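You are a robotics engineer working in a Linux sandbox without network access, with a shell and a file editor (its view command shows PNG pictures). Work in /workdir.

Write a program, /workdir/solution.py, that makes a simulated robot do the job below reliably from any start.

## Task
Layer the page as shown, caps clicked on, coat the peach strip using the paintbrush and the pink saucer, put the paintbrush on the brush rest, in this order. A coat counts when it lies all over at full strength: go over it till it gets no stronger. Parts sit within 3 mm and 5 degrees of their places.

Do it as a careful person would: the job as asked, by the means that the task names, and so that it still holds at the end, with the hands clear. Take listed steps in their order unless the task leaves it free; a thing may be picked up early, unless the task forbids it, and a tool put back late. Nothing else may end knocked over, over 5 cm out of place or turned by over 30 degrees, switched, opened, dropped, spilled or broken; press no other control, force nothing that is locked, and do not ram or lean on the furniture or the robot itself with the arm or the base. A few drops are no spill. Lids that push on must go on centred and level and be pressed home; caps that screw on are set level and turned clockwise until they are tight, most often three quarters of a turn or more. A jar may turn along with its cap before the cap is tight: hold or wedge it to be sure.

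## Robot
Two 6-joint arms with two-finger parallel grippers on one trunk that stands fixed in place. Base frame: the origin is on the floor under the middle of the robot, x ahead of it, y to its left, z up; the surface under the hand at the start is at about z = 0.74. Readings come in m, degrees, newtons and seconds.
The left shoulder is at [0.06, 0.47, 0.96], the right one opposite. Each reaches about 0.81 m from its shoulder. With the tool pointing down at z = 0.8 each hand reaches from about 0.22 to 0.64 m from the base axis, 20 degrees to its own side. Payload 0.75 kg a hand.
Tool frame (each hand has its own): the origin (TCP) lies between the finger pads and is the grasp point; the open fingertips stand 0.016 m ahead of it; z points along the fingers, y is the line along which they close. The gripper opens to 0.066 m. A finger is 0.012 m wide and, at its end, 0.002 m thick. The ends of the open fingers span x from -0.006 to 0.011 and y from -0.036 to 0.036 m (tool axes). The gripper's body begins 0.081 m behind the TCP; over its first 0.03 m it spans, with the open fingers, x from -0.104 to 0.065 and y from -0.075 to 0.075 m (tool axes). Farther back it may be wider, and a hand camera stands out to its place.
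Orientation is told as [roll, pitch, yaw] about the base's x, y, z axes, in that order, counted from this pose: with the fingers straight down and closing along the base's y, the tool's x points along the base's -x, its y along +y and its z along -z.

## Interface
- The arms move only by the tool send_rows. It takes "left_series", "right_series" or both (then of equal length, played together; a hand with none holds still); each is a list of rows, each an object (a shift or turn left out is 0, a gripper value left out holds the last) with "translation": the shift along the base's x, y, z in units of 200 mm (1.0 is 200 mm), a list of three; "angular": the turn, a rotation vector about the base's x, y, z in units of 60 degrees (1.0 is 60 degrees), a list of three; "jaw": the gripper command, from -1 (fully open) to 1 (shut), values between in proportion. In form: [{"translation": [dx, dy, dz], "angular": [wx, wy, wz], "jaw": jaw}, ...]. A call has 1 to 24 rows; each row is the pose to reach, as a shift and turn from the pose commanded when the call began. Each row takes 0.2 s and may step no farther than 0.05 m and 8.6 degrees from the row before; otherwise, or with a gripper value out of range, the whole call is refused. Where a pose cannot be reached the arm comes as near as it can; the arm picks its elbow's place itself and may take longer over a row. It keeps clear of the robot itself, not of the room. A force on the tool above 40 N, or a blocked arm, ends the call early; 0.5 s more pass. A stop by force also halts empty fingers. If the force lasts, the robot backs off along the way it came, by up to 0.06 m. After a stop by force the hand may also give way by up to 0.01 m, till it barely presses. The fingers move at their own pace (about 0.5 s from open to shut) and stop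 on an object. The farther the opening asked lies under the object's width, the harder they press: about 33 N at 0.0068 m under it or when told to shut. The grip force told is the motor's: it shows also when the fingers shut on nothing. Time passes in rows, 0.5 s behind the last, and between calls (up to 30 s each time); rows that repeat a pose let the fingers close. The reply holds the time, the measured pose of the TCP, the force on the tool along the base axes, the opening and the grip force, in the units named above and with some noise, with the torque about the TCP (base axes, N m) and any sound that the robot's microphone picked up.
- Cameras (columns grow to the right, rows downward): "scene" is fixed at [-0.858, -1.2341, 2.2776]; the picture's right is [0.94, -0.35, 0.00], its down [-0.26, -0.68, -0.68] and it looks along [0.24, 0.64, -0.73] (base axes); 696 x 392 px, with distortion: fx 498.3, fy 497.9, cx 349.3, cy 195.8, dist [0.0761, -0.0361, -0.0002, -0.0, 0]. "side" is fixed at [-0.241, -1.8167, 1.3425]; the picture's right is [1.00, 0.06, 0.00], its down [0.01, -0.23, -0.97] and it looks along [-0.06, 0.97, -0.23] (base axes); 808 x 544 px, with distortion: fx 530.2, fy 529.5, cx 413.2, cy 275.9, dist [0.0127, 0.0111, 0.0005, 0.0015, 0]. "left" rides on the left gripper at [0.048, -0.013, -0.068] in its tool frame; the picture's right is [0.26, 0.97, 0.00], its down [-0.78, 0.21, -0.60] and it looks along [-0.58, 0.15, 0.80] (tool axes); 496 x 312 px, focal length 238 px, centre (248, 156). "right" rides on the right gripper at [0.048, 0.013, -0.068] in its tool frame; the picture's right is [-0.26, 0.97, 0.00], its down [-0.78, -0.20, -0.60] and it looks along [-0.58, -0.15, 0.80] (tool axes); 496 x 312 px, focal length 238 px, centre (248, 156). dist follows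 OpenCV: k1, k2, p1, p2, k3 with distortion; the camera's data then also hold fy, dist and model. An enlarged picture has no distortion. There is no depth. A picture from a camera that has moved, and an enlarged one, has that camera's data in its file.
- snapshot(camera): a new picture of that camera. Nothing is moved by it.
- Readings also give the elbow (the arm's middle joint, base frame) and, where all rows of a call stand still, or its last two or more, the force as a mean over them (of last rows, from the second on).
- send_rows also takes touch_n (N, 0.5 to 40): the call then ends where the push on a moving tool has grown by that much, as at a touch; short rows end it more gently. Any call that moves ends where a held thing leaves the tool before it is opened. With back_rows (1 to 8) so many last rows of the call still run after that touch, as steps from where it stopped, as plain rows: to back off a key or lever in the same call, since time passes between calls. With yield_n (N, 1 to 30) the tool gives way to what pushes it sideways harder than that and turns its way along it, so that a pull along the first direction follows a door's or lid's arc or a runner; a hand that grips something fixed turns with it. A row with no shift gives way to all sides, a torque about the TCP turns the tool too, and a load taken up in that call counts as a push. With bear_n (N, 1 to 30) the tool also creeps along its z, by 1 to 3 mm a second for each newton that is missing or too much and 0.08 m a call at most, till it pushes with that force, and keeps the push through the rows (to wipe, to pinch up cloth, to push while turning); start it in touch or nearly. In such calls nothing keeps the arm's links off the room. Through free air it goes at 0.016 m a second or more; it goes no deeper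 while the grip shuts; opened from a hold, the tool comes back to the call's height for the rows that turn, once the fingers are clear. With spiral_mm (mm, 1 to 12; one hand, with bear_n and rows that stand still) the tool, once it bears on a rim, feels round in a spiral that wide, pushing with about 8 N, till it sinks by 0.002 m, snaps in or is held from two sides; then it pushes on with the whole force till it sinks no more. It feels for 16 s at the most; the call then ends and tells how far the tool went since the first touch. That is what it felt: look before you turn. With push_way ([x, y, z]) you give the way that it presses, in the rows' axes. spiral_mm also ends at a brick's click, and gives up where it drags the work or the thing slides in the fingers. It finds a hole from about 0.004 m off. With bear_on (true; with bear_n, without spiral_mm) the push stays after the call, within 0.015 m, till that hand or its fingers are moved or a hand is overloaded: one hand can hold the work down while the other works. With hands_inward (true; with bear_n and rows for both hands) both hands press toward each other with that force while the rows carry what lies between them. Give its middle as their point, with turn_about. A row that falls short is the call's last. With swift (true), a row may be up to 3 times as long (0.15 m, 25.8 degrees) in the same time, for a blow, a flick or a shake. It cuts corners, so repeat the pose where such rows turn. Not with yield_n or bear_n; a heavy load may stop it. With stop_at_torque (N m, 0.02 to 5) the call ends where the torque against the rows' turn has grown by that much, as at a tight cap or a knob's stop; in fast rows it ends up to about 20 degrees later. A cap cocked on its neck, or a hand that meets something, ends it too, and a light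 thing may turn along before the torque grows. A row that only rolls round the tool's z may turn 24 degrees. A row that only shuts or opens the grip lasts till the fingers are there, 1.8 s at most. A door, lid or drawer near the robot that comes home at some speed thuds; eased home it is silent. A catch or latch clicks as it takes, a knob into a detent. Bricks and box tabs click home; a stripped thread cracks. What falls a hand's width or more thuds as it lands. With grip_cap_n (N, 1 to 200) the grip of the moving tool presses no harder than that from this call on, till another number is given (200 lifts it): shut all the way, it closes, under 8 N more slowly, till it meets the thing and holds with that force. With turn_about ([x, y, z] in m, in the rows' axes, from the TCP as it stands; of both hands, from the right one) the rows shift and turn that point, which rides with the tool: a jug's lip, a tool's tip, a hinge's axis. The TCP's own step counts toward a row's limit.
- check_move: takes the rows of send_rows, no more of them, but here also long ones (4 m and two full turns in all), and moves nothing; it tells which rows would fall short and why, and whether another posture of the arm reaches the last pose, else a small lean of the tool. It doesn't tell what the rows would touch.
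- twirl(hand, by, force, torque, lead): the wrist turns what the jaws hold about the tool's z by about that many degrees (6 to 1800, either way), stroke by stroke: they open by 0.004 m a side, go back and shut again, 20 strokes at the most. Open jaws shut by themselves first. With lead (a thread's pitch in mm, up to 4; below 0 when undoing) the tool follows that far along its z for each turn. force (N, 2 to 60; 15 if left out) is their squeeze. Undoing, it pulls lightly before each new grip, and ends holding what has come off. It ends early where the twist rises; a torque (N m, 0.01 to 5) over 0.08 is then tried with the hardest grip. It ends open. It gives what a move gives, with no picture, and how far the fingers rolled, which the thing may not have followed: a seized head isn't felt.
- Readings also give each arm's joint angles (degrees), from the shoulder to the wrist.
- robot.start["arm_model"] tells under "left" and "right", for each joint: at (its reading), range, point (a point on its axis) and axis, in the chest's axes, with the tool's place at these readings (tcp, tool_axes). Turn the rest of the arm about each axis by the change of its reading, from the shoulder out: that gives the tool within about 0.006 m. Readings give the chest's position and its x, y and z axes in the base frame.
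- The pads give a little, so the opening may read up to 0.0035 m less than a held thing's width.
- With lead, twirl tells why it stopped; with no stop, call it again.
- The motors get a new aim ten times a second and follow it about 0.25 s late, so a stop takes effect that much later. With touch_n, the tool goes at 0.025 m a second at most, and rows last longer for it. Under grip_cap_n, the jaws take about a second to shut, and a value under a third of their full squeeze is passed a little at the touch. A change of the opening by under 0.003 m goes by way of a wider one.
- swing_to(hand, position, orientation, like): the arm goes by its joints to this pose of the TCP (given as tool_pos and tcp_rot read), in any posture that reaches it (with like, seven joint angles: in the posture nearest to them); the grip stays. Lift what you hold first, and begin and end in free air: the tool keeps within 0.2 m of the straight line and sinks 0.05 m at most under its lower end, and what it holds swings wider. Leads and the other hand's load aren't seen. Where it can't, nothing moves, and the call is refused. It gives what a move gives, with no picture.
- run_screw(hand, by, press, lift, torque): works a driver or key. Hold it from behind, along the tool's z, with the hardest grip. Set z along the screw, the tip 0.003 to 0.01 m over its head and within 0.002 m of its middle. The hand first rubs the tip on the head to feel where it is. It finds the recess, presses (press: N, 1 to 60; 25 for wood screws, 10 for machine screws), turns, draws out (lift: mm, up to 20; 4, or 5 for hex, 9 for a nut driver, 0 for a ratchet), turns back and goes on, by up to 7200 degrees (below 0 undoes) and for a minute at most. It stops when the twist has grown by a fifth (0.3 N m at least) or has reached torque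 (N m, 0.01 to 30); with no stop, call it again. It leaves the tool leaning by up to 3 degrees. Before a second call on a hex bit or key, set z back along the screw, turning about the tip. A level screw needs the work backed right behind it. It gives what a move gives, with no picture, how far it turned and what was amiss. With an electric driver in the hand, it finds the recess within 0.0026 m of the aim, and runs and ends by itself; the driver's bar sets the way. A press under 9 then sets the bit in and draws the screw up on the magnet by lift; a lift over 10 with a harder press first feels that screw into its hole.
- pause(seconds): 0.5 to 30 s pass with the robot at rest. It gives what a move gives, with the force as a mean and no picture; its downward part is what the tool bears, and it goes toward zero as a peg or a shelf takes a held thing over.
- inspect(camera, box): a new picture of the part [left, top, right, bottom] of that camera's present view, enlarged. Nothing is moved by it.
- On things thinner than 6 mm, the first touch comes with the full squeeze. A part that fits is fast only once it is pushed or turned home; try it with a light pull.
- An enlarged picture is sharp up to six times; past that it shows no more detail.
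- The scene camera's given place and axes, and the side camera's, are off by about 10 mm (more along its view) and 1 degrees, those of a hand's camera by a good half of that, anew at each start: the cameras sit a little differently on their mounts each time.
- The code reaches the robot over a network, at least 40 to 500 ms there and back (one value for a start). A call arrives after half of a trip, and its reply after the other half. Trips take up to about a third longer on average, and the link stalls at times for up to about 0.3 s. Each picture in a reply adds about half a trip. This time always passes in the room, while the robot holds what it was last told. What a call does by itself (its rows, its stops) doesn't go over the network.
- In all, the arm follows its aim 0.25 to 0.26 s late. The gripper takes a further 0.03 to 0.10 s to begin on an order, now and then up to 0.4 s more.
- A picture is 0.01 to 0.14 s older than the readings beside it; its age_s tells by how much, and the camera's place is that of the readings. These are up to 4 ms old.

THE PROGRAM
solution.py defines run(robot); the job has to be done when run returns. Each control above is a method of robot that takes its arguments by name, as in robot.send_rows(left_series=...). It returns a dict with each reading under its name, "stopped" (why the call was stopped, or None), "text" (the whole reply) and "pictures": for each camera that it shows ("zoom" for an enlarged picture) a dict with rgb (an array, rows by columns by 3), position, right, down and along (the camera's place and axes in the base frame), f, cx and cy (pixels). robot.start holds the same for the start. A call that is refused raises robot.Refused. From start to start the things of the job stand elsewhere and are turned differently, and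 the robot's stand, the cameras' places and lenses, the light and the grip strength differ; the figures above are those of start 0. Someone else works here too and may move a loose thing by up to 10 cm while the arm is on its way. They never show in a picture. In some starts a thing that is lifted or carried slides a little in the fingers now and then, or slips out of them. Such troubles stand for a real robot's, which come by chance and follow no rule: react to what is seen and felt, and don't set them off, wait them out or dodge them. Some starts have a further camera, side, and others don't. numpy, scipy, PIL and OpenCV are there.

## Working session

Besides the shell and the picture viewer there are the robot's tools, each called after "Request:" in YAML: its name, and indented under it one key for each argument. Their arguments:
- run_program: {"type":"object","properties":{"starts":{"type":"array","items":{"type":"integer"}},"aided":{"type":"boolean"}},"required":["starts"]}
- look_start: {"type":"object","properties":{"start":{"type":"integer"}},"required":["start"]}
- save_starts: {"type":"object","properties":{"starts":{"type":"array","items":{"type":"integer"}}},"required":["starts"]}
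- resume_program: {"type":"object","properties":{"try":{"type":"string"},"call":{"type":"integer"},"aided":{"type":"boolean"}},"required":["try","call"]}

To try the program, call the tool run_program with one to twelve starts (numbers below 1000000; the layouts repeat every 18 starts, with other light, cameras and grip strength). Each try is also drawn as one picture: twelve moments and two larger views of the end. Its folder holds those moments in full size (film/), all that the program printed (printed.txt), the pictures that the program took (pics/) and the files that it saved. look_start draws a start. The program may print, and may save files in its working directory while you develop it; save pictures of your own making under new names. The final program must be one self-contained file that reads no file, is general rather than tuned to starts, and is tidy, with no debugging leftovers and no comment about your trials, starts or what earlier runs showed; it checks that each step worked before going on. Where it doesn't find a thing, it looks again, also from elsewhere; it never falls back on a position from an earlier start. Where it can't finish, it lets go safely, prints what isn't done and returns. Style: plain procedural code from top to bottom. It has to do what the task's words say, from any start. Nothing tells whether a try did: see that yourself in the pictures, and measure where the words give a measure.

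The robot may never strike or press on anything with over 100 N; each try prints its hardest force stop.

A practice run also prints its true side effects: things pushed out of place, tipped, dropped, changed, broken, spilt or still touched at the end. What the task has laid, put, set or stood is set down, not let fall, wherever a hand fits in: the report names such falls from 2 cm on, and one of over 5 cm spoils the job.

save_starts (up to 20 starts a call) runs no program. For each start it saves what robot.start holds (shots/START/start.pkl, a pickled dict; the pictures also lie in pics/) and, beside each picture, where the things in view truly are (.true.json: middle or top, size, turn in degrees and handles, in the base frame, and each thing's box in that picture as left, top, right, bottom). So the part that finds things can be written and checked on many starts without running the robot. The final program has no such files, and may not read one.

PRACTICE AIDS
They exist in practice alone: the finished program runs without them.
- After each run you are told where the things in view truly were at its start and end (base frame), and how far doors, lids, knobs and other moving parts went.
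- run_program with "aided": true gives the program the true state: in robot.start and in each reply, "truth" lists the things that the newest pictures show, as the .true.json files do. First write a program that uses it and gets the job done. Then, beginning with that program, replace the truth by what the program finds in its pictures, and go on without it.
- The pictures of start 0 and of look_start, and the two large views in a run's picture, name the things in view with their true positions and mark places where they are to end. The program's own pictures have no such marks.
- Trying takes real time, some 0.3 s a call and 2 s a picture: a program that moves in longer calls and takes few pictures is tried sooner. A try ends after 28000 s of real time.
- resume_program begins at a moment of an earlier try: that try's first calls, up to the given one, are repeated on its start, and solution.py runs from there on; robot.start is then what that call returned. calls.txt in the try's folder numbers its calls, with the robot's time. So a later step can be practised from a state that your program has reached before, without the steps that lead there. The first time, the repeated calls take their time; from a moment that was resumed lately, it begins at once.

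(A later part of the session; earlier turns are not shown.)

```bash
cd /workdir; cat src/50* src/60* src/70*
```

```text
# ---------------------------------------------------------------- finding things

def sight_line(view, pixel, heights, above):
    """Where the ray through this pixel first comes that near to the ground."""
    ray = view.eye[:3, :3] @ np.r_[(pixel - view.centre) / view.f, 1]
    points = view.eye[:3, 3] + np.arange(0.03, 0.6, 0.001)[:, None] * ray / norm(ray)
    low = np.flatnonzero(height_over(heights, points) < above)
    return points[low[0]] if len(low) else None


def floor():
    """The height of what a cap may stand on."""
    return relief(world.brush, world.saucer, *world.caps, *world.posts, *world.fixtures[1:])[0]


def on_table(place):
    return -0.24 < place[0] < 0.26 and -0.63 < place[1] < 0.6


def brass_spots(view):
    """Places in this view where there may be a loose cap."""
    heights, brass = floor(), brassiness(view.rgb)
    around = cv2.medianBlur((brass.clip(0, 1) * 255).astype(np.uint8), 41) / 255
    mask = cv2.morphologyEx(np.uint8((brass > 0.42) & (brass > around + 0.1) & ~view.fingers), cv2.MORPH_CLOSE, np.ones((5, 5)))
    _, _, stats, middles = cv2.connectedComponentsWithStats(mask)
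    spots = []
    for (_, _, wide, high, area), middle in zip(stats[1:], middles[1:]):
        place = sight_line(view, middle, heights, 6.5 * MM)
        if place is not None and on_table(place) and min(norm(p.pose[:2, 3] - place[:2]) for p in world.posts) > 0.011:
            size = view.f * 0.014 / depth(view, place)
            if size > 8 and area > 0.15 * size ** 2 and max(wide, high) < 3 * size:
                spots.append(place)
    return spots


def face_shades(view, frame, height, radii):
    """The brightness of a cap's face on rings of these radii."""
    pixels = project(view, carry(frame, turned([(r, height) for r in radii])))
    return np.log(sample(view.rgb[..., 1], pixels) + 10).reshape(len(radii), -1)


def fit_cap(view, place):
    """The cap near that place, be it upright, lying or upside down; None if there is none."""
    grounds = np.unique(height_at(floor(), place + turned(((0, 0), (6, 0)), 8)))
    ray = (place - view.eye[:3, 3]) / norm(place - view.eye[:3, 3])
    attitudes = [(np.eye(3), 6, 0.5), (ry(np.pi), 6, 0.5)] + [(rz(a * DEG) @ ry(np.pi / 2), 7, 15) for a in range(0, 360, 30)]
    best, best_score = None, -np.inf
    for ground, (rotation, height, turning) in product(grounds, attitudes):
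        middle = place + ray * (ground + height * MM - place[2]) / ray[2]
        cap = body("cap", pose(middle, rotation), CAP, checked=True)
        fit = locate([view], cap, cap.pose, np.r_[4 * MM, 4 * MM, 0.7 * MM, DEG, DEG, turning * DEG], 13, pose(middle))
        cap.pose, cap.lost = fit.pose, not fit.seen
        facing = ray @ cap.pose[:3, 2]
        face = -6 if facing > 0 else 4.8
        rim = np.mean(np.ptp(face_shades(view, cap.pose, face, (6.1, 7, 7.9)), axis=0) > 0.08)
        flat = face_shades(view, cap.pose, face, (4.7, 5.4))
        inner = face_shades(view, cap.pose, face, (2.4, 3, 3.3, 3.6))
        hole = np.mean(flat.min(0) - inner.min(0) > 0.1 + 2 * np.ptp(flat, axis=0))
        score = fit.share + 0.15 * rim + np.clip(1.5 * facing, -0.5, 0.5) * (hole - 0.35) - 0.35 * np.clip(-1.5 * facing, 0, 0.5)
        if score > best_score and (rotation[2, 2] > -0.5 or hole > 0.5):
            best, best_score = cap, score
    return None if best.lost else best


def likely_poses(views, kind, length, width, height, count):
    """Where a level bar of that size and kind stands out best in the views."""
    cell, half = 0.002, 340
    xs = ys = cell * np.arange(-half, half)
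    rows = abs(xs) < 0.3
    total, weight = np.zeros((2, len(xs), len(ys)), np.float32)
    for view in views:
        top, shown = from_above(view, xs[rows], ys, height)
        near = shown / (((xs[rows, None] - view.eye[0, 3]) ** 2 + (ys - view.eye[1, 3]) ** 2 + 0.02) ** 3).astype(np.float32)
        top = top @ np.float32(CUES[kind])
        total[rows] += near * (abs(top - cv2.blur(top, (7, 7))) if kind == "black" else top)
        weight[rows] += near
    image = np.where(weight > 0, total / (weight + 1e-9), total.sum() / (weight.sum() + 1e-9)).astype(np.float32)
    long, wide, found = round(length / cell), round(width / cell), []
    for yaw in np.arange(0, np.pi, 4 * DEG) if length > width else [0]:
        to_board = cv2.getRotationMatrix2D((half, half), yaw / DEG, 1)
        level = cv2.warpAffine(image, to_board, image.shape, flags=cv2.WARP_INVERSE_MAP | cv2.INTER_LINEAR, borderMode=cv2.BORDER_REPLICATE)
        sides, ends = cv2.blur(level, (3, long)), cv2.blur(level, (wide, 3))
        sides = np.maximum(np.roll(sides, wide // 2 + 4, 1), np.roll(sides, -(wide // 2) - 4, 1))
        ends = np.maximum(np.roll(ends, long // 2 + 4, 0), np.roll(ends, -(long // 2) - 4, 0))
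        score = cv2.blur(level, (wide, long)) - 0.8 * sides - 0.2 * ends
        for _ in range(count):
            _, best, _, (column, row) = cv2.minMaxLoc(score)
            cv2.circle(score, (column, row), 15, -np.inf, -1)
            found.append((best, pose(rz(yaw) @ [xs[row], ys[column], height], rz(yaw))))
    poses = []
    for _, frame in sorted(found, key=lambda pair: -pair[0]):
        if on_table(frame[:3, 3]) and all(norm(frame[:3, 3] - other[:3, 3]) > 0.03 for other in poses):
            poses.append(frame)
    return poses[:count]


def find(thing, views):
    """Seek a strip, the brush or the saucer all over these views."""
    if thing is world.brush:
        frames = [frame @ pose(rotation=rz(way)) for frame in likely_poses(views, "handle", 0.19, 0.012, 0.024, 3) for way in (0, np.pi)]
        doubt = np.r_[12 * MM, 5 * MM, 8 * MM, 5 * DEG, 8 * DEG, 4 * DEG]
    elif thing is world.saucer:
        frames = [shifted(frame, -4 * MM * UP) for frame in likely_poses(views, "paint", 0.056, 0.056, 0.018, 1)]
        doubt = np.r_[8 * MM, 8 * MM, 5 * MM, 8 * DEG, 8 * DEG, 0.1 * DEG]
    else:
        frames = likely_poses(views, thing.kind, STRIP_LENGTH, STRIP_WIDTH[thing.kind], PAGE_TOP, 8)
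        frames = [pose(frame[:3, 3] - LAYER * UP, rz(wrap(bearing(frame[:, 0]), np.pi))) for frame in frames]
        doubt = np.r_[8 * MM, 6 * MM, 8 * MM, 10 * DEG, 4 * DEG, 4 * DEG]
    twins = [other for other in things() if other.kind == thing.kind and other is not thing]
    fits = [fit for fit in (locate(views, thing, frame, doubt, 13) for frame in frames)
            if fit.seen and all(norm(twin.pose[:2, 3] - fit.pose[:2, 3]) > 0.025 for twin in twins)]
    if fits:
        thing.pose, thing.lost = max(fits, key=lambda fit: fit.count).pose, False
    return bool(fits)


def nearer_arm(place):
    return min(world.left, world.right, key=lambda arm: norm(place[:2] - arm.shoulder[:2]))


def look_at(arm, place, distance, way=0):
    """A picture from that far off, as steep as can be, with the hand turned by about way degrees."""
    ray = np.array([0, 0, 0.016]) - arm.mount[:3, 3]
    aim = pose(-arm.mount[:3, 3] - distance * ray / norm(ray))
    heights, points, outward = relief()[-1], hand_points(WIDEST), bearing(place - arm.shoulder)
    for yaw, pitch in sorted(product(range(-150, 151, 30), range(-25, 40, 10)), key=lambda pair: abs(pair[0] - way) / 5 + pair[1]):
        tool = hand_pose(place, outward + yaw * DEG, pitch * DEG) @ aim
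        if slack(arm, tool) > 0 and height_over(heights, carry(tool, points)).min() > 0.005:
            break
    else:
        tool = within_reach(arm, hand_pose(place + distance * UP, outward))
    make_way(arm)
    arm.jaw = WIDEST
    travel(arm, tool)
    view = look(arm)
    sight(view)
    return view


def look_around(place):
    return [look_at(nearer_arm(place), place, 0.27, way) for way in (0, 60, -60)]


def seek(thing):
    """Find a lost thing again: around its last place, or else anywhere on the table."""
    if thing.lost and not find(thing, look_around(thing.pose[:3, 3])):
        if not any(find(thing, tour(arm)) for arm in (world.right, world.left)):
            raise Trouble("the %s isn't to be found" % NAMES[thing.kind])


def loose_caps():
    return [cap for cap in world.caps if all(post.cap is not cap for post in world.posts)]


def note_caps(views):
    """Note where the views show brass that isn't accounted for, the most often seen first."""
    spots = np.array([spot for view in views for spot in brass_spots(view)])
    for near in sorted((spots[norm(spots - spot) < 0.012] for spot in spots), key=len, reverse=True):
        place = np.median(near, axis=0)
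        if all(norm(cap.pose[:2, 3] - place[:2]) > 0.013 for cap in world.caps):
            world.caps.append(body("cap", pose(place), CAP, checked=False))


def check_cap(cap):
    """Look closely at what seems to be a cap. It is put right or struck off."""
    place = cap.pose[:3, 3]
    arm, found = nearer_arm(place), None
    spots = [spot for spot in brass_spots(look_at(arm, place, 0.16)) if norm(spot - place) < 0.02]
    world.caps.remove(cap)
    if spots:
        place = min(spots, key=lambda spot: norm(spot - place))
        found = fit_cap(look(arm, place), place)
    if found and all(norm(other.pose[:3, 3] - found.pose[:3, 3]) > 0.008 for other in world.caps if other.checked):
        world.caps.append(found)


# ---------------------------------------------------------------- picking and placing

def grasp(point, yaw, pitch, lowest):
    """The tool's pose with the pads' middle line through point and the fingertips' lowest corner at that height."""
    tool = hand_pose(point, yaw, pitch) @ pose([-PAD_MIDDLE, 0, 0])
    return tool @ pose([0, 0, (carry(tool, FINGER_TIP)[:, 2].min() - lowest) / np.cos(pitch)])


def ease(arm, tool, points, heights):
    """How easily the hand, given by these points, comes down to that pose: up to 2; minus infinity if it can't."""
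    spare = slack(arm, tool)
    if spare > 0:
        spare = min(spare, slack(arm, shifted(tool, HOVER * UP)))
    free = room(heights, carry(tool, points)) if spare > 0 else -1
    if free < 0:
        return -np.inf
    return 0.8 * np.sqrt(min(spare / (15 * DEG), 1)) + 1.2 * np.sqrt(min(free / (6 * MM), 1))


def best(plans):
    return max((plan for plan in plans if plan and plan.score > -np.inf), key=lambda plan: plan.score, default=None)


def see_before_gripping(arm, thing):
    """Find the thing under the hand. Returns how it lies off the pose it was thought to have."""
    view, place = look(arm), thing.pose[:3, 3]
    sight(view)
    if thing.kind == "cap":
        turning = 8 if abs(thing.pose[2, 2]) < 0.5 else 0.1
        fit = locate([look(arm, place)], thing, thing.pose, np.r_[3 * MM, 3 * MM, 0.7 * MM, 0.1 * DEG, 0.1 * DEG, turning * DEG], 20, pose(place))
    else:
        fit = locate([view], thing, thing.pose, spread(3, 1.5), 9)
    if not fit.seen:
        thing.lost = True
        raise Setback("the %s has moved" % NAMES[thing.kind])
    return fit.moved


def take(plan):
    """Pick up plan.thing with plan.arm at plan.tool, coming with the fingers plan.width apart."""
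    arm, thing = plan.arm, plan.thing
    make_way(arm)
    arm.jaw = plan.width
    travel(arm, shifted(plan.tool, HOVER * UP))
    moved = see_before_gripping(arm, thing)
    thing.pose, tool = moved @ thing.pose, moved @ plan.tool
    if norm(tool[:3, 3] - plan.tool[:3, 3]) > 8 * MM:
        raise Setback("the %s has moved" % NAMES[thing.kind])
    move(arm, shifted(tool, 0.012 * UP), step=0.012)
    settle(arm, shifted(tool, 0.012 * UP), 2 * MM, FINGER_TIP)
    move(arm, tool, step=0.005)
    settle(arm, tool, 1.2 * MM, FINGER_TIP, 3)
    set_jaw(arm, 0, 10 if thing.kind in STRIP_WIDTH else 200)
    if abs(opening(arm) + 0.002 - WIDTH[thing.kind]) > 0.005:
        thing.lost = True
        let_go(arm, plan.width)
        raise Setback("the fingers missed the " + NAMES[thing.kind])
    arm.held, arm.grip, arm.source = thing, inverse(thing.pose) @ tool, plan
    arm.grip = arm.grip @ pose(difference(tool, where(arm))[:3] * [1, 0, 1])


def see_held(arm):
    """Find how the thing sits in the fingers. Returns the view."""
    view, thing = look(arm), arm.held
    sight(view)
    if thing.kind == "cap":
        view = look(arm, thing.pose[:3, 3] - 0.015 * UP)
    doubt = np.array([3 * MM, 0.6 * MM, 3 * MM, DEG, 4 * DEG, DEG])
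    fit = max((locate([view], thing, thing.pose, doubt * more, reach, view.tool) for more, reach in ((0.5, 9), (2, 30))),
              key=lambda fit: fit.count * fit.seen)
    if not fit.seen:
        raise Setback("the %s sits badly in the fingers" % NAMES[thing.kind])
    thing.pose, arm.grip = fit.pose, inverse(fit.pose) @ view.tool
    return view


def let_go(arm, width):
    """Open the fingers to that width and lift them clear."""
    if arm.held:
        arm.held.pose, arm.held = where(arm) @ inverse(arm.grip), None
    set_jaw(arm, width)
    move(arm, within_reach(arm, shifted(where(arm), HOVER * UP)), step=0.012)


def set_down(arm, tool, width):
    """Carry what is held till the tool is at that pose, and let go of it."""
    travel(arm, shifted(tool, 0.012 * UP))
    settle(arm, shifted(tool, 0.012 * UP), 2 * MM)
    move(arm, tool, step=0.004)
    let_go(arm, width)


def put_back(arm):
    thing = arm.held
    if thing:
        set_down(arm, shifted(arm.source.tool, 2 * MM * UP), arm.source.width)
        thing.lost = True


def keep_trying(step, *arguments):
    """Do the step; after a setback, empty the hands and begin it again."""
    for _ in range(8):
        try:
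            for arm in (world.left, world.right):
                put_back(arm)
            return step(*arguments)
        except Setback as setback:
            reason = str(setback)
    raise Trouble(reason)


# ---------------------------------------------------------------- the strips

def lies_at(strip, frame):
    return norm(carry(strip.pose, strip.points) - carry(frame, strip.points)).max() < 0.003


def plan_strip(strip, source, seat):
    """The best way to take the strip from the source pose to the seat, or None."""
    width = min(WIDEST, STRIP_WIDTH[strip.kind] + 0.014)
    heights, points, plans = relief(strip), hand_points(width), []
    for arm, x, pitch, deep in product((world.left, world.right), (-0.064, -0.03, 0.0, 0.04), range(0, 51, 10), (1, 0)):
        lowest = -(1.2 + 4.8 * np.sin(pitch * DEG)) * MM if deep else 0.7 * MM
        grip, drop = grasp([x, 0, LAYER / 2], 0, pitch * DEG, lowest), 1.2 * MM - min(lowest, -0.8 * MM)
        score = ease(arm, source @ grip, points, heights) + ease(arm, shifted(seat @ grip, drop * UP), points, heights)
        score += 2 * deep - abs(pitch - 10) / (40 if deep else 15) - 8 * x - norm(source[:2, 3] - seat[:2, 3])
        plans.append(Record(score=score, arm=arm, thing=strip, tool=source @ grip, width=width, seat=seat, drop=drop))
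    return best(plans)


def move_strip(plan):
    """Take a strip and lower it to its seat, its holes over the posts."""
    arm, strip, seat = plan.arm, plan.thing, plan.seat
    take(plan)
    tops = [post.pose[2, 3] + POST_FREE for post in world.posts if abs(post.pose[1, 3] - seat[1, 3]) < 0.01]
    for _ in range(4):
        travel(arm, shifted(seat @ arm.grip, (0.05 - seat[2, 3]) * UP))
        see_held(arm)
        holes = carry(inverse(arm.grip), [[-POST_X, 0, 0], [POST_X, 0, 0]])
        settle(arm, shifted(seat @ arm.grip, (max(tops, default=0.03) + 0.003 - seat[2, 3]) * UP), points=holes)
        move(arm, shifted(seat @ arm.grip, plan.drop * UP), step=0.004)
        if carry(where(arm), holes)[:, 2].max() < seat[2, 3] + plan.drop + 0.003:
            break
        move(arm, shifted(where(arm), 0.02 * UP), step=0.01)
    else:
        raise Setback("the %s doesn't go over its posts" % NAMES[strip.kind])
    let_go(arm, min(WIDEST, STRIP_WIDTH[strip.kind] + 0.010))
    strip.lost, view = True, look(arm)
    sight(view)
    fit = locate([view], strip, seat, spread(3, 1.5), 9)
    strip.pose = fit.pose
    if not (fit.seen and lies_at(strip, seat)):
        raise Setback("the %s doesn't lie in its place" % NAMES[strip.kind])
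    strip.pose, strip.lost = seat, False


def lay_layer(level):
    """Lay the strips of one layer. Where no one arm reaches all the way, a strip goes by way of another place."""
    kind, places = LAYERS[level]
    strips = [strip for strip in world.strips if strip.kind == kind]
    seats = [pose([0, y, PAGE_TOP + level * LAYER]) for y in places]
    for _ in range(8):
        for strip in strips:
            seek(strip)
        empty = [seat for seat in seats if not any(lies_at(strip, seat) for strip in strips)]
        loose = [strip for strip in strips if not any(lies_at(strip, seat) for seat in seats)]
        if not empty:
            return
        stops = [pose([0, y, PAGE_TOP]) for _, y in SUPPLY] + [pose([0, y, seats[0][2, 3]]) for y in (-POST_Y, POST_Y)]
        stops = [stop for stop in stops if (height_over(relief(*world.posts)[0], carry(stop, strips[0].points)) > -MM).all()]
        plan = (best(plan_strip(strip, strip.pose, seat) for strip, seat in product(loose, empty))
                or best(plan_strip(strip, strip.pose, empty[0]) for strip in strips if strip not in loose)
                or best(plan_strip(strip, strip.pose, stop) for strip, stop in product(loose, stops)
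                        if plan_strip(strip, stop, empty[0])))
        if not plan:
            break
        move_strip(plan)
    raise Trouble("no arm can bring the %s to its place" % NAMES[kind])
```

```bash
cd /workdir; cat src/80* src/85* src/90*
```

```text
# ---------------------------------------------------------------- the caps

CAP_PITCHES = (0, 10, 20, 27, 34, 40, 45, -15, -30)
CAP_OPENINGS, CAP_RELEASE = (0.03, 0.023), 0.021


def cap_grasp(middle, yaw, pitch, above):
    """The tool's pose on an upright cap, with the fingertips that far above its bottom."""
    return grasp(middle + (above / 2 + 0.5 * MM) * UP, yaw, pitch * DEG, middle[2] - 6 * MM + above)


def turn_to_cap(arm, middle, pitch, above, widths, heights):
    """The best heading and opening of the hand at an upright cap."""
    plans = []
    for width, yaw in product(widths, range(-150, 151, 15)):
        tool = cap_grasp(middle, bearing(middle - arm.shoulder) + yaw * DEG, pitch, above)
        score = ease(arm, tool, hand_points(width), heights) - abs(yaw) / 400 + 50 * (width - widths[0])
        plans.append(Record(score=score, arm=arm, tool=tool, width=width, pitch=pitch, above=above))
    return best(plans)


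def ways_to_seat(post):
    """How the arms could hold a cap on this post, the best way first."""
    heights, middle = relief(post), post.pose[:3, 3] + 6 * MM * UP
    ways = [turn_to_cap(arm, middle, pitch, above, [CAP_RELEASE], heights)
            for arm, pitch, above in product((world.right, world.left), CAP_PITCHES[:-2], (2.5 * MM, 4.5 * MM))]
    for way in filter(None, ways):
        way.score -= (way.pitch / 40) ** 2 + 150 * way.above
    return sorted(filter(None, ways), key=lambda way: -way.score)


def plan_seating(cap, ways):
    """The best way to take this cap straight to its post, or None."""
    heights, plans = relief(cap), []
    for way in ways if tilt(cap.pose) < 20 * DEG else ():
        plan = turn_to_cap(way.arm, cap.pose[:3, 3], way.pitch, way.above, CAP_OPENINGS, heights)
        if plan:
            plan.score, plan.thing, plan.way = plan.score + way.score, cap, way
            plans.append(plan)
    return best(plans)


def free_spots(heights, arms, count=8):
    """Places on the bare board with room for a cap and the fingers, as near to these arms as can be."""
    ring = turned(((0, 0), (12, 0)), 8)
    spots = [np.array([x, y, BOARD_TOP]) for x, y in product(np.arange(-0.13, 0.131, 0.02), np.arange(-0.4, 0.401, 0.02))]
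    spots = [spot for spot in spots if (abs(height_at(heights[::len(ROOMS) - 1], spot + ring) - BOARD_TOP) < MM).all()]
    return sorted(spots, key=lambda spot: max(abs(norm(spot[:2] - arm.shoulder[:2]) - 0.45) for arm in arms))[:count]


def takes_for_standing(arm, cap, heights):
    """Ways to grip a cap, each with the hand's pitch at which it is then set down nearer to upright."""
    middle, axis = cap.pose[:3, 3], cap.pose[:3, 2]
    if axis[2] > 0.5:
        plans = [turn_to_cap(arm, middle, pitch, 2.5 * MM, CAP_OPENINGS, heights) for pitch in CAP_PITCHES]
        return [(plan, plan.pitch) for plan in plans if plan]
    lying, takes = axis[2] > -0.5, []
    yaws = bearing(axis) + np.arange(4) * np.pi / 2 if lying else np.arange(0, 360, 20) * DEG
    for yaw, pitch, width, along in product(yaws, (-42, -34, -25, -15, 0, 20, 30, 40, 48), CAP_OPENINGS, (0, 2 * MM * lying)):
        tool = grasp(middle + along * axis, yaw, pitch * DEG, middle[2] - 5 * MM)
        score = ease(arm, tool, hand_points(width), heights) + 50 * (width - CAP_OPENINGS[0]) - 50 * along
        plan = Record(score=score, tool=tool, width=width, pitch=pitch)
        way = round(-axis @ rz(yaw)[:, 0]) if lying else np.sign(pitch)
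        takes += [(plan, pitch - way * by) for by in (0, 65, 75, 85) if -42 <= pitch - way * by <= 48 and score > -np.inf]
    return takes


def plan_standing(cap, seater):
    """The best way to turn a cap toward upright, or to bring it where that arm can get at it; None if there is none."""
    heights, plans = relief(cap), []
    for arm in (world.right, world.left):
        takes = takes_for_standing(arm, cap, heights)
        takes = sorted(takes, key=lambda take: take[0].score + abs(take[0].pitch - take[1]) / 25, reverse=True)[:12]
        for spot, (plan, pitch), yaw in product(free_spots(heights, (arm, seater)), takes, range(-120, 121, 30)):
            tool = hand_pose(spot, bearing(spot - arm.shoulder) + yaw * DEG, pitch * DEG)
            held = tool @ inverse(plan.tool) @ cap.pose
            lowest = min(carry(held, CAP)[:, 2].min(), carry(tool, FINGER_TIP)[:, 2].min())
            tool = shifted(tool, np.r_[spot[:2] - held[:2, 3], BOARD_TOP + 1.5 * MM - lowest])
            score = plan.score + ease(arm, tool, hand_points(CAP_OPENINGS[-1]), heights) - abs(yaw) / 400 - (pitch / 60) ** 2
            score += abs(plan.pitch - pitch) / 25 - 8 * max(norm(spot[:2] - seater.shoulder[:2]), 0.5)
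            plans.append(Record(score=score, arm=arm, thing=cap, tool=plan.tool, width=plan.width, goal=tool))
    return best(plans)


def seat_cap(plan, post):
    """Take a cap and press it on the post till it clicks."""
    arm, cap, middle = plan.arm, plan.thing, post.pose[:3, 3] + 6 * MM * UP
    take(plan)
    seat = pose(middle, plan.way.tool[:3, :3] @ arm.grip[:3, :3].T)
    for offset in np.array([(0, 0, 0), (0, 0, 0), (2, 0, 0), (-2, 0, 0), (0, 2, 0), (0, -2, 0)]) * MM:
        travel(arm, shifted(seat @ arm.grip, 0.022 * UP))
        view = see_held(arm)
        fit = locate([view], post, post.pose, np.r_[MM, MM, 0.5 * MM, np.full(3, 0.1 * DEG)], 13)
        goal = shifted(seat @ arm.grip, offset + (fit.pose - post.pose)[:3, 3] * fit.seen)
        settle(arm, shifted(goal, 0.011 * UP), points=carry(inverse(arm.grip), [-6 * MM * UP]))
        move(arm, shifted(goal, 0.004 * UP), step=0.003)
        clicked = False
        for force in (12, 20):
            if not clicked and where(arm)[2, 3] < goal[2, 3] + 0.0065:
                press(arm, goal, force)
                clicked = heard()[-1:] == ["snap"]
        if clicked:
            let_go(arm, CAP_RELEASE)
            cap.pose, post.cap = seat, cap
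            return
        move(arm, shifted(where(arm), 0.015 * UP), step=0.005)
    raise Setback("a cap doesn't click on its post")


def stock_caps():
    """Look closely at all that may be a cap, and search the table if that leaves none."""
    for cap in loose_caps():
        if cap.lost:
            world.caps.remove(cap)
            note_caps(look_around(cap.pose[:3, 3]))
    for arm in (None, world.right, world.left, world.right):
        if arm:
            note_caps(tour(arm))
        for cap in loose_caps():
            if not cap.checked:
                check_cap(cap)
        if loose_caps():
            return
    raise Trouble("no more caps are to be found")


def cap_post(post):
    ways = ways_to_seat(post)
    if not ways:
        raise Trouble("a post is out of reach")
    ways = [way for way in ways if way.score > ways[0].score - 0.8]
    for _ in range(6):
        stock_caps()
        caps = sorted(loose_caps(), key=lambda cap: tilt(cap.pose) + norm(cap.pose[:2, 3] - ways[0].arm.shoulder[:2]))
        plan = best(plan_seating(cap, ways[:8]) for cap in caps)
        if plan:
            return seat_cap(plan, post)
        plan = next(filter(None, (plan_standing(cap, ways[0].arm) for cap in caps)), None)
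        if not plan:
            break
        take(plan)
        set_down(plan.arm, plan.goal, CAP_OPENINGS[-1])
        plan.thing.checked = False
    raise Trouble("the caps that are left can't be gripped")


# ---------------------------------------------------------------- the brush

def brush_pose(place, yaw, slope=0.0):
    return pose(place, rz(yaw) @ ry(slope))


def brush_grips(frame, xs, pitches):
    """Poses of the tool on the handle; pitches are counted toward the bristles, from across the handle."""
    yaw, slope = bearing(frame[:, 0]), -np.arcsin(frame[2, 0])
    for x, pitch, below in product(xs, pitches, (7.5 * MM, 5 * MM)):
        point = carry(frame, [x, 0, 0])
        for way in (1, -1):
            tool = grasp(point, yaw + (way < 0) * np.pi, way * (pitch * DEG - slope), point[2] - below)
            yield Record(tool=tool, x=x, pitch=pitch, way=way, score=60 * below)


def clear_places(heights):
    """Poses in which the brush would lie flat, with a score for how far it is from all else."""
    bare = [cv2.distanceTransform(np.uint8(abs(heights[0] - ground) < MM), cv2.DIST_L2, 3) * CELL for ground in (BOARD_TOP, 0)]
    places = []
    for x, y, yaw in product(np.arange(-0.08, 0.101, 0.02), np.arange(-0.54, -0.19, 0.015), range(-45, 106, 15)):
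        for ground, clearances in zip((BOARD_TOP, 0), bare):
            frame = brush_pose([x, y, ground + 6.5 * MM], yaw * DEG)
            ends = carry(frame, np.linspace([-0.096, 0, 0], BRUSH_TIP, 12))
            clearance = height_at(clearances, ends).min()
            if clearance > 0.014 and abs(ends[:, 0]).max() < 0.17 and ends[:, 1].min() > -0.56:
                places.append((min(clearance, 0.04) * 60, frame))
    return sorted(places, key=lambda pair: -pair[0])


def plan_painting_grip(frame, heights, xs):
    """The best grip for painting on a brush at that pose, or None."""
    plans = [grip for grip in brush_grips(frame, xs, [45]) if grip.way > 0]
    for plan in plans:
        plan.arm, plan.thing, plan.width = world.right, world.brush, 0.03
        plan.score += ease(plan.arm, plan.tool, hand_points(plan.width), heights) - 10 * abs(plan.x - xs[0])
    return best(plans)


def move_brush_aside():
    """Lay the brush flat on a clear spot, where it can be gripped for painting."""
    brush, arm = world.brush, world.right
    seek(brush)
    heights, points = relief(brush), hand_points(0.03)
    takes = list(brush_grips(brush.pose, (0.015, 0, 0.03, -0.02, 0.045, -0.04), (0, 15, -15, 30, -30)))
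    for plan in takes:
        plan.score += ease(arm, plan.tool, points, heights) - 15 * abs(plan.x - 0.015) - abs(plan.pitch) / 40
    takes, plans = sorted(takes, key=lambda plan: -plan.score)[:10], []
    for clear, frame in clear_places(heights)[:80]:
        later = plan_painting_grip(frame, heights, handle_places())
        for plan in takes if later else ():
            goal = frame @ inverse(level_brush(brush.pose)) @ plan.tool
            goal = shifted(goal, max(1.5 * MM, frame[2, 3] - 5.5 * MM - carry(goal, FINGER_TIP)[:, 2].min()) * UP)
            score = plan.score + clear + later.score + ease(arm, goal, points, heights)
            plans.append(Record(score=score, arm=arm, thing=brush, tool=plan.tool, width=0.03, goal=goal))
    plan = best(plans)
    if not plan:
        raise Trouble("the paintbrush can't be gripped")
    take(plan)
    set_down(arm, plan.goal, plan.width)
    see_again(arm, brush)


def level_brush(frame):
    return brush_pose(frame[:3, 3], bearing(frame[:, 0]), -np.arcsin(frame[2, 0]))


def handle_places():
    return (-0.015, -0.03, 0.0)


def see_again(arm, thing):
    """Find the brush or the saucer anew from above."""
    fit = locate([look_at(arm, thing.pose[:3, 3], 0.22)], thing, thing.pose, np.r_[3 * MM, 3 * MM, MM, 5 * DEG, 2 * DEG, 3 * DEG], 9)
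    thing.pose, thing.lost = fit.pose, not fit.seen
    seek(thing)


# ---------------------------------------------------------------- the job

def set_up(robot):
    world.robot, world.reply = robot, robot.start
    world.left, world.right = make_arm("left", -1), make_arm("right", 1)
    lay_out_board()
    for arm in (world.left, world.right):
        swing(arm, told_joints(arm))


def survey():
    views = calibrate_arm(world.right)
    find(world.brush, views)
    find(world.saucer, views)
    note_caps(views + calibrate_arm(world.left))


def clear_brush():
    seek(world.brush)
    if norm(world.brush.pose[:3, 3] - ON_REST[:3, 3]) > 0.01 or abs(world.brush.pose[1, 0]) > 0.1:
        move_brush_aside()
```

```bash
cd /workdir; cat dev/hooks.py dev/x19.py dev/mk.sh dev/ed.py dev/lib.py dev/t23.py dev/t25.py
```

```text
# ================= debug hooks
import pickle, copy, time, os
import sys,types
_m=types.ModuleType('rec'); _m.Record=Record; Record.__module__='rec'; sys.modules['rec']=_m
np.set_printoptions(precision=4,suppress=True,linewidth=200)
DBG=Record(n=0,calls=0,views=[],truth=None)
class Spy:
    def __init__(s,r): s.r=r; s.start=r.start; s.Refused=r.Refused
    def __getattr__(s,k):
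        f=getattr(s.r,k)
        def g(**a):
            r=f(**a); DBG.calls+=1
            if 'truth' in r: DBG.truth=r['truth']
            if r.get('stopped'): print('  [%d] STOPPED'%DBG.calls,r['stopped'])
            for l in r.get('text','').split('\n'):
                if any(w in l.lower() for w in('sound','heard','click','thud')): print('  [%d]'%DBG.calls,l[:200])
            return r
        return g
_view_of=view_of
def view_of(arm,picture):
    v=_view_of(arm,picture); v.n=DBG.calls
    w=copy.deepcopy({k:x for k,x in vars(world).items() if k not in('robot','reply','views')}) if getattr(DBG,'deep',0) else None
    pickle.dump(dict(picture=picture,arm=arm,width=v.width,world=w,truth=DBG.truth),open('v%04d.pkl'%DBG.calls,'wb'))
    return v
_sight=sight
def sight(view,*a,**k):
    e=view.eye.copy(); ok=_sight(view,*a,**k); arm=view.arm
    d=difference(e,arm.sightings[-1][1]) if ok else np.zeros(6); d2=difference(view.eye,arm.sightings[-1][1]) if ok else d
    if getattr(DBG,'loud',0) or (ok and len(arm.sightings)>9 and norm(d[:3])>.0015) or not ok: print('  [%d] sight'%view.n,arm.name,ok,six(d),'left',six(d2))
    return ok
def showcal(arm): print(arm.name,'off',(arm.offsets/DEG).round(2),'sh',arm.shoulder.round(4),'mount',((arm.mount-arm.told_mount)[:3,3]*1e3).round(1),(turn_vector(arm.mount[:3,:3]@arm.told_mount[:3,:3].T)/DEG).round(2))
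def ckpt(name=''):
    print('CKPT',name,DBG.calls); pickle.dump({k:x for k,x in vars(world).items() if k!='robot'},open('ckpt%d.pkl'%DBG.calls,'wb'))
def restore(robot,run,n):
    import glob
    vars(world).update(pickle.load(open((glob.glob('/workdir/runs/%s/ckpt%d.pkl'%(run,n)) or glob.glob('/workdir/runs/%s*/ckpt%d.pkl'%(run,n)))[0],'rb'))); world.robot=Spy(robot); DBG.calls=n
def truth(name,cam='scene'):
    r=world.robot.snapshot(camera=cam)
    for t in r.get('truth',[]):
        if name in t['name']: print('   T',t['name'],t.get('centre'),t.get('yaw'),t.get('tilt'),t.get('foot_top_z'),t.get('now',''))
def state(arm,tag=''):
    r=world.reply; T=where(arm); print('  [%d]'%DBG.calls,tag,(T[:3,3]*1e3).round(1),'F',r[arm.name+'_ft_force'],r.get(arm.name+'_mean force'),'w',opening(arm),r[arm.name+'_finger_force'])
def six(d): return np.r_[d[:3]*1e3,d[3:]/DEG].round(1)
def P(T): return (T[:3,3]*1e3).round().astype(int)
def say(*a): print('[%d]'%DBG.calls,*a)
_locate=locate
def locate(views,thing,frame,*a,**k):
    f=_locate(views,thing,frame,*a,**k); who=sys._getframe(1).f_code.co_name
    if who not in('fit_cap',) and sys._getframe(2).f_code.co_name!='find' or 0: say('  locate',who,thing.kind,six(difference(frame,f.pose)),f.count,'%.2f'%f.share,getattr(f,'ends',''),f.seen)
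    return f
_settle=settle
def settle(arm,*a,**k):
    n=DBG.calls; r=_settle(arm,*a,**k); say('  settle %.1f mm'%(r*1e3),DBG.calls-n); return r
_take=take
def take(plan):
    T=plan.tool; z=T[:3,2]; yaw=bearing(T[:,1])-np.pi/2
    say('TAKE',plan.arm.name,plan.thing.kind,P(plan.thing.pose),'tilt %d'%(tilt(plan.thing.pose)/DEG),'yaw %d pitch %d'%(wrap(yaw)/DEG,np.arcsin(z@rz(yaw)[:,0])/DEG),'w',plan.width,'score %.2f'%plan.score)
    _take(plan); say('  held',opening(plan.arm),six(difference(inverse(plan.thing.pose)@plan.tool,plan.arm.grip)))
_press=press
def press(arm,goal,force):
    z=where(arm)[2,3]-goal[2,3]; _press(arm,goal,force); say('  press',force,'from %.1f'%(z*1e3),'to',((where(arm)-goal)[:3,3]*1e3).round(1),world.reply.get(arm.name+'_mean force'),heard())
_let_go=let_go
def let_go(arm,w): state(arm,'let go'); _let_go(arm,w)
_check_cap=check_cap
def check_cap(cap):
    old=list(world.caps); _check_cap(cap); new=[c for c in world.caps if c not in old]
    say('check',P(cap.pose),'->',[(P(c.pose),round(tilt(c.pose)/DEG),round(bearing(c.pose[:,2])/DEG)) for c in new])
_find=find
def find(thing,views):
    r=_find(thing,views); say('FIND',thing.kind,r,P(thing.pose),round(bearing(thing.pose[:,0])/DEG),round(tilt(thing.pose)/DEG)); return r
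def _si(s,m): Exception.__init__(s,m); say('SETBACK' if isinstance(s,Setback) else 'TROUBLE',m)
Setback.__init__=_si; Trouble.__init__=_si
_keep=keep_trying
def keep_trying(step,*a):
    say('STEP',step.__name__,[x if isinstance(x,int) else P(x.pose) for x in a],'t=%d'%world.reply['clock']); r=_keep(step,*a); ckpt(); return r
DBG.deep=1
def run(robot):
    set_up(Spy(robot))
    keep_trying(survey); keep_trying(clear_brush)
    for level in range(3): keep_trying(lay_layer,level)
    for post in world.posts: keep_trying(cap_post,post)
#!/bin/bash
# mk.sh [experiment] : assemble solution.py
cd /workdir; if [ -z "$1" ]; then cat src/*.py > solution.py; else cat src/*.py dev/hooks.py dev/$1.py > solution.py; fi; python3 -c "import ast;ast.parse(open('solution.py').read())"
def sub(p,a,b):
    import glob
    p=glob.glob('/workdir/src/'+p+'*')[0]; s=open(p).read(); assert s.count(a)>=1,(p,a); open(p,'w').write(s.replace(a,b))
def cut(p,a):
    import glob
    p=glob.glob('/workdir/src/'+p+'*')[0]; s=open(p).read(); open(p,'w').write(s[:s.index(a)])
def add(p,t):
    import glob
    open(glob.glob('/workdir/src/'+p+'*')[0],'a').write(t)
def func(p,name,new):
    import glob,re
    p=glob.glob('/workdir/src/'+p+'*')[0]; s=open(p).read(); m=re.search(r'^def %s\(.*?(?=^\S|\Z)(?<!^def )'%name,s,re.S|re.M)
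    i=s.index('def %s('%name); m=re.compile(r'\n\n\n(?=\S)|\n*\Z').search(s,i); open(p,'w').write(s[:i]+new.strip('\n')+s[m.start():])
import glob,json,pickle,sys,time,__main__
exec(''.join(open(f).read() for f in sorted(glob.glob('/workdir/src/*.py'))))
import sys,types
_m=types.ModuleType('rec'); _m.Record=Record; Record.__module__='rec'; sys.modules['rec']=_m
from mont import montage
def heading(f): return bearing(f[:,0])
np.set_printoptions(precision=4,suppress=True,linewidth=200)
def draw(view,things,covers=None,sc=1,fingers=False,reach=3):
    im=cv2.resize(view.rgb[...,::-1].clip(0,255).astype(np.uint8),None,fx=sc,fy=sc,interpolation=cv2.INTER_CUBIC)
    for t in things:
        for u in outline(view,carry(t.pose,t.points),5/sc)[1]: cv2.circle(im,tuple(np.int32((u+.5)*sc)),0 if sc>1 else 1,(0,255,0),-1)
        if covers is not None:
            for u in trace(view,t,t.pose,reach,covers)[1]: cv2.circle(im,tuple(np.int32((u+.5)*sc)),1,(0,0,255),-1)
    if fingers: e=cv2.Canny(cv2.resize(view.fingers.astype(np.uint8)*255,None,fx=sc,fy=sc),50,100)>0; im[e]=(255,0,255)
    cv2.putText(im,str(getattr(view,'n','')),(3,14),0,.5,(0,255,255),1)
    return im
def rundir(run): return (glob.glob('/workdir/runs/%s'%run) or sorted(glob.glob('/workdir/runs/%s*'%run)))[-1]
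def loadview(run,n,arm=None):
    d=pickle.load(open(rundir(run)+'/v%04d.pkl'%n,'rb'))
    if d.get('world'): vars(world).update(d['world'])
    a=arm or d['arm']; vars(a).setdefault('held',None); world.reply={a.name+'_gripper_width':d['width']}; v=view_of(a,d['picture']); v.n=n; v.truth=d['truth']; return v
def nums(run): return [int(f[-8:-4]) for f in sorted(glob.glob(rundir(run)+'/v*.pkl'))]
def show(ims,cols=3,sc=1,name='a'): cv2.imwrite('/workdir/view/%s.png'%name,montage(ims,cols,sc))
def showcal(arm): print(arm.name,'off',(arm.offsets/DEG).round(2),'sh',arm.shoulder.round(4),'mount',((arm.mount-arm.told_mount)[:3,3]*1e3).round(1),(turn_vector(arm.mount[:3,:3]@arm.told_mount[:3,:3].T)/DEG).round(2))
def six(d): return np.r_[d[:3]*1e3,d[3:]/DEG].round(2)
from t20 import *
def P(T): return (T[:3,3]*1e3).round().astype(int).tolist()
def yp(T):
    yaw=bearing(T[:,1])-np.pi/2; return '%d/%d'%(round(wrap(yaw)/DEG),round(np.arcsin(T[:3,2]@rz(yaw)[:,0])/DEG))
def take(plan): plan.arm.held=plan.thing; plan.arm.grip=inverse(plan.thing.pose)@plan.tool; print(' ',plan.arm.name[0].upper(),plan.thing.kind,P(plan.thing.pose)[:2],yp(plan.tool),'%.1f'%plan.score,end='')
def set_down(arm,tool,w):
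    t=arm.held; t.pose=tool@inverse(arm.grip); arm.held=None; print(' ->',P(t.pose),yp(tool),'tilt %d'%(tilt(t.pose)/DEG),end=';')
    if t.kind=='cap': t.pose=pose([*t.pose[:2,3],.015]) if tilt(t.pose)<.8 else pose([*t.pose[:2,3],.016],rz(bearing(t.pose[:,2]))@ry(np.pi/2))
def see_again(*a): pass
def check_cap(c): c.checked=True
def move_strip(plan): take(plan); plan.arm.held=None; plan.thing.pose=plan.seat; print(' ->',P(plan.seat)[1],end=';')
def seat_cap(plan,post): take(plan); plan.arm.held=None; plan.thing.pose=shifted(post.pose,.006*UP); post.cap=plan.thing; print(' => %s %.1f'%(yp(plan.way.tool),plan.way.above*1e3),end=';')
import lib
for f in (take,set_down,see_again,check_cap,move_strip,seat_cap): setattr(lib,f.__name__,f)
def setup(k):
    V=tour(k); lay_out_board()
    for a in (world.left,world.right): a.held=None
    find(world.brush,V[:9]); find(world.saucer,V[:9])
    for t in A[k][0]:
        if t['name']=='post cap': world.caps.append(body('cap',pose(t['p'],rz({0:np.pi,1:np.pi-.12,3:-np.pi/2}.get(k,0))@ry(t['tilt']*DEG)),CAP,checked=True))
if __name__=='__main__':
  for k in map(int,sys.argv[1:]):
    setup(k); print('==',k,A[k][1],len(world.caps))
    for step,a in [(clear_brush,())]+[(lay_layer,(i,)) for i in range(3)]+[(cap_post,(p,)) for p in world.posts]:
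        t0=time.time()
        try: step(*a)
        except Trouble as e: print('TROUBLE',e,end='')
        print(' (%.1fs)'%(time.time()-t0),end='\n' if step is not lay_layer else '')
from lib import *
D=[d for d in pickle.load(open(rundir('041')+'/probe.pkl','rb')) if d[5] is None or 'body' in d[6]]
pts=hand_points(.066)
def dist(T,xf,zt):
    p=carry(T,pts); g=np.c_[p[:,0]-xf,p[:,2]-zt]; return g.max(1).min()
res=[]
for xf in np.arange(.17,.23,.005):
  for zt in np.arange(.78,.83,.005):
    bl=[dist(d[5],xf,zt) for d in D if d[5] is not None]
    fr=[dist(shifted(d[5],.005*UP) if d[5] is not None else hand_pose([d[1],d[2],.73],d[3]*DEG,d[4]*DEG),xf,zt) for d in D if d[5] is None or d[5][2,3]<.829]
    res.append((max(bl)-np.mean(np.minimum(fr,max(bl))),xf,zt,max(bl),min(fr)))
for r in sorted(res)[:6]: print(np.round(r,4))
_,xf,zt,_,_=sorted(res)[0]
for d in D:
    if d[5] is None or d[5][2,3]<.829: print(d[1:5],None if d[5] is None else d[5][2,3].round(3),round(dist(d[5] if d[5] is not None else hand_pose([d[1],d[2],.73],d[3]*DEG,d[4]*DEG),xf,zt)*1e3),end=' | ')
```

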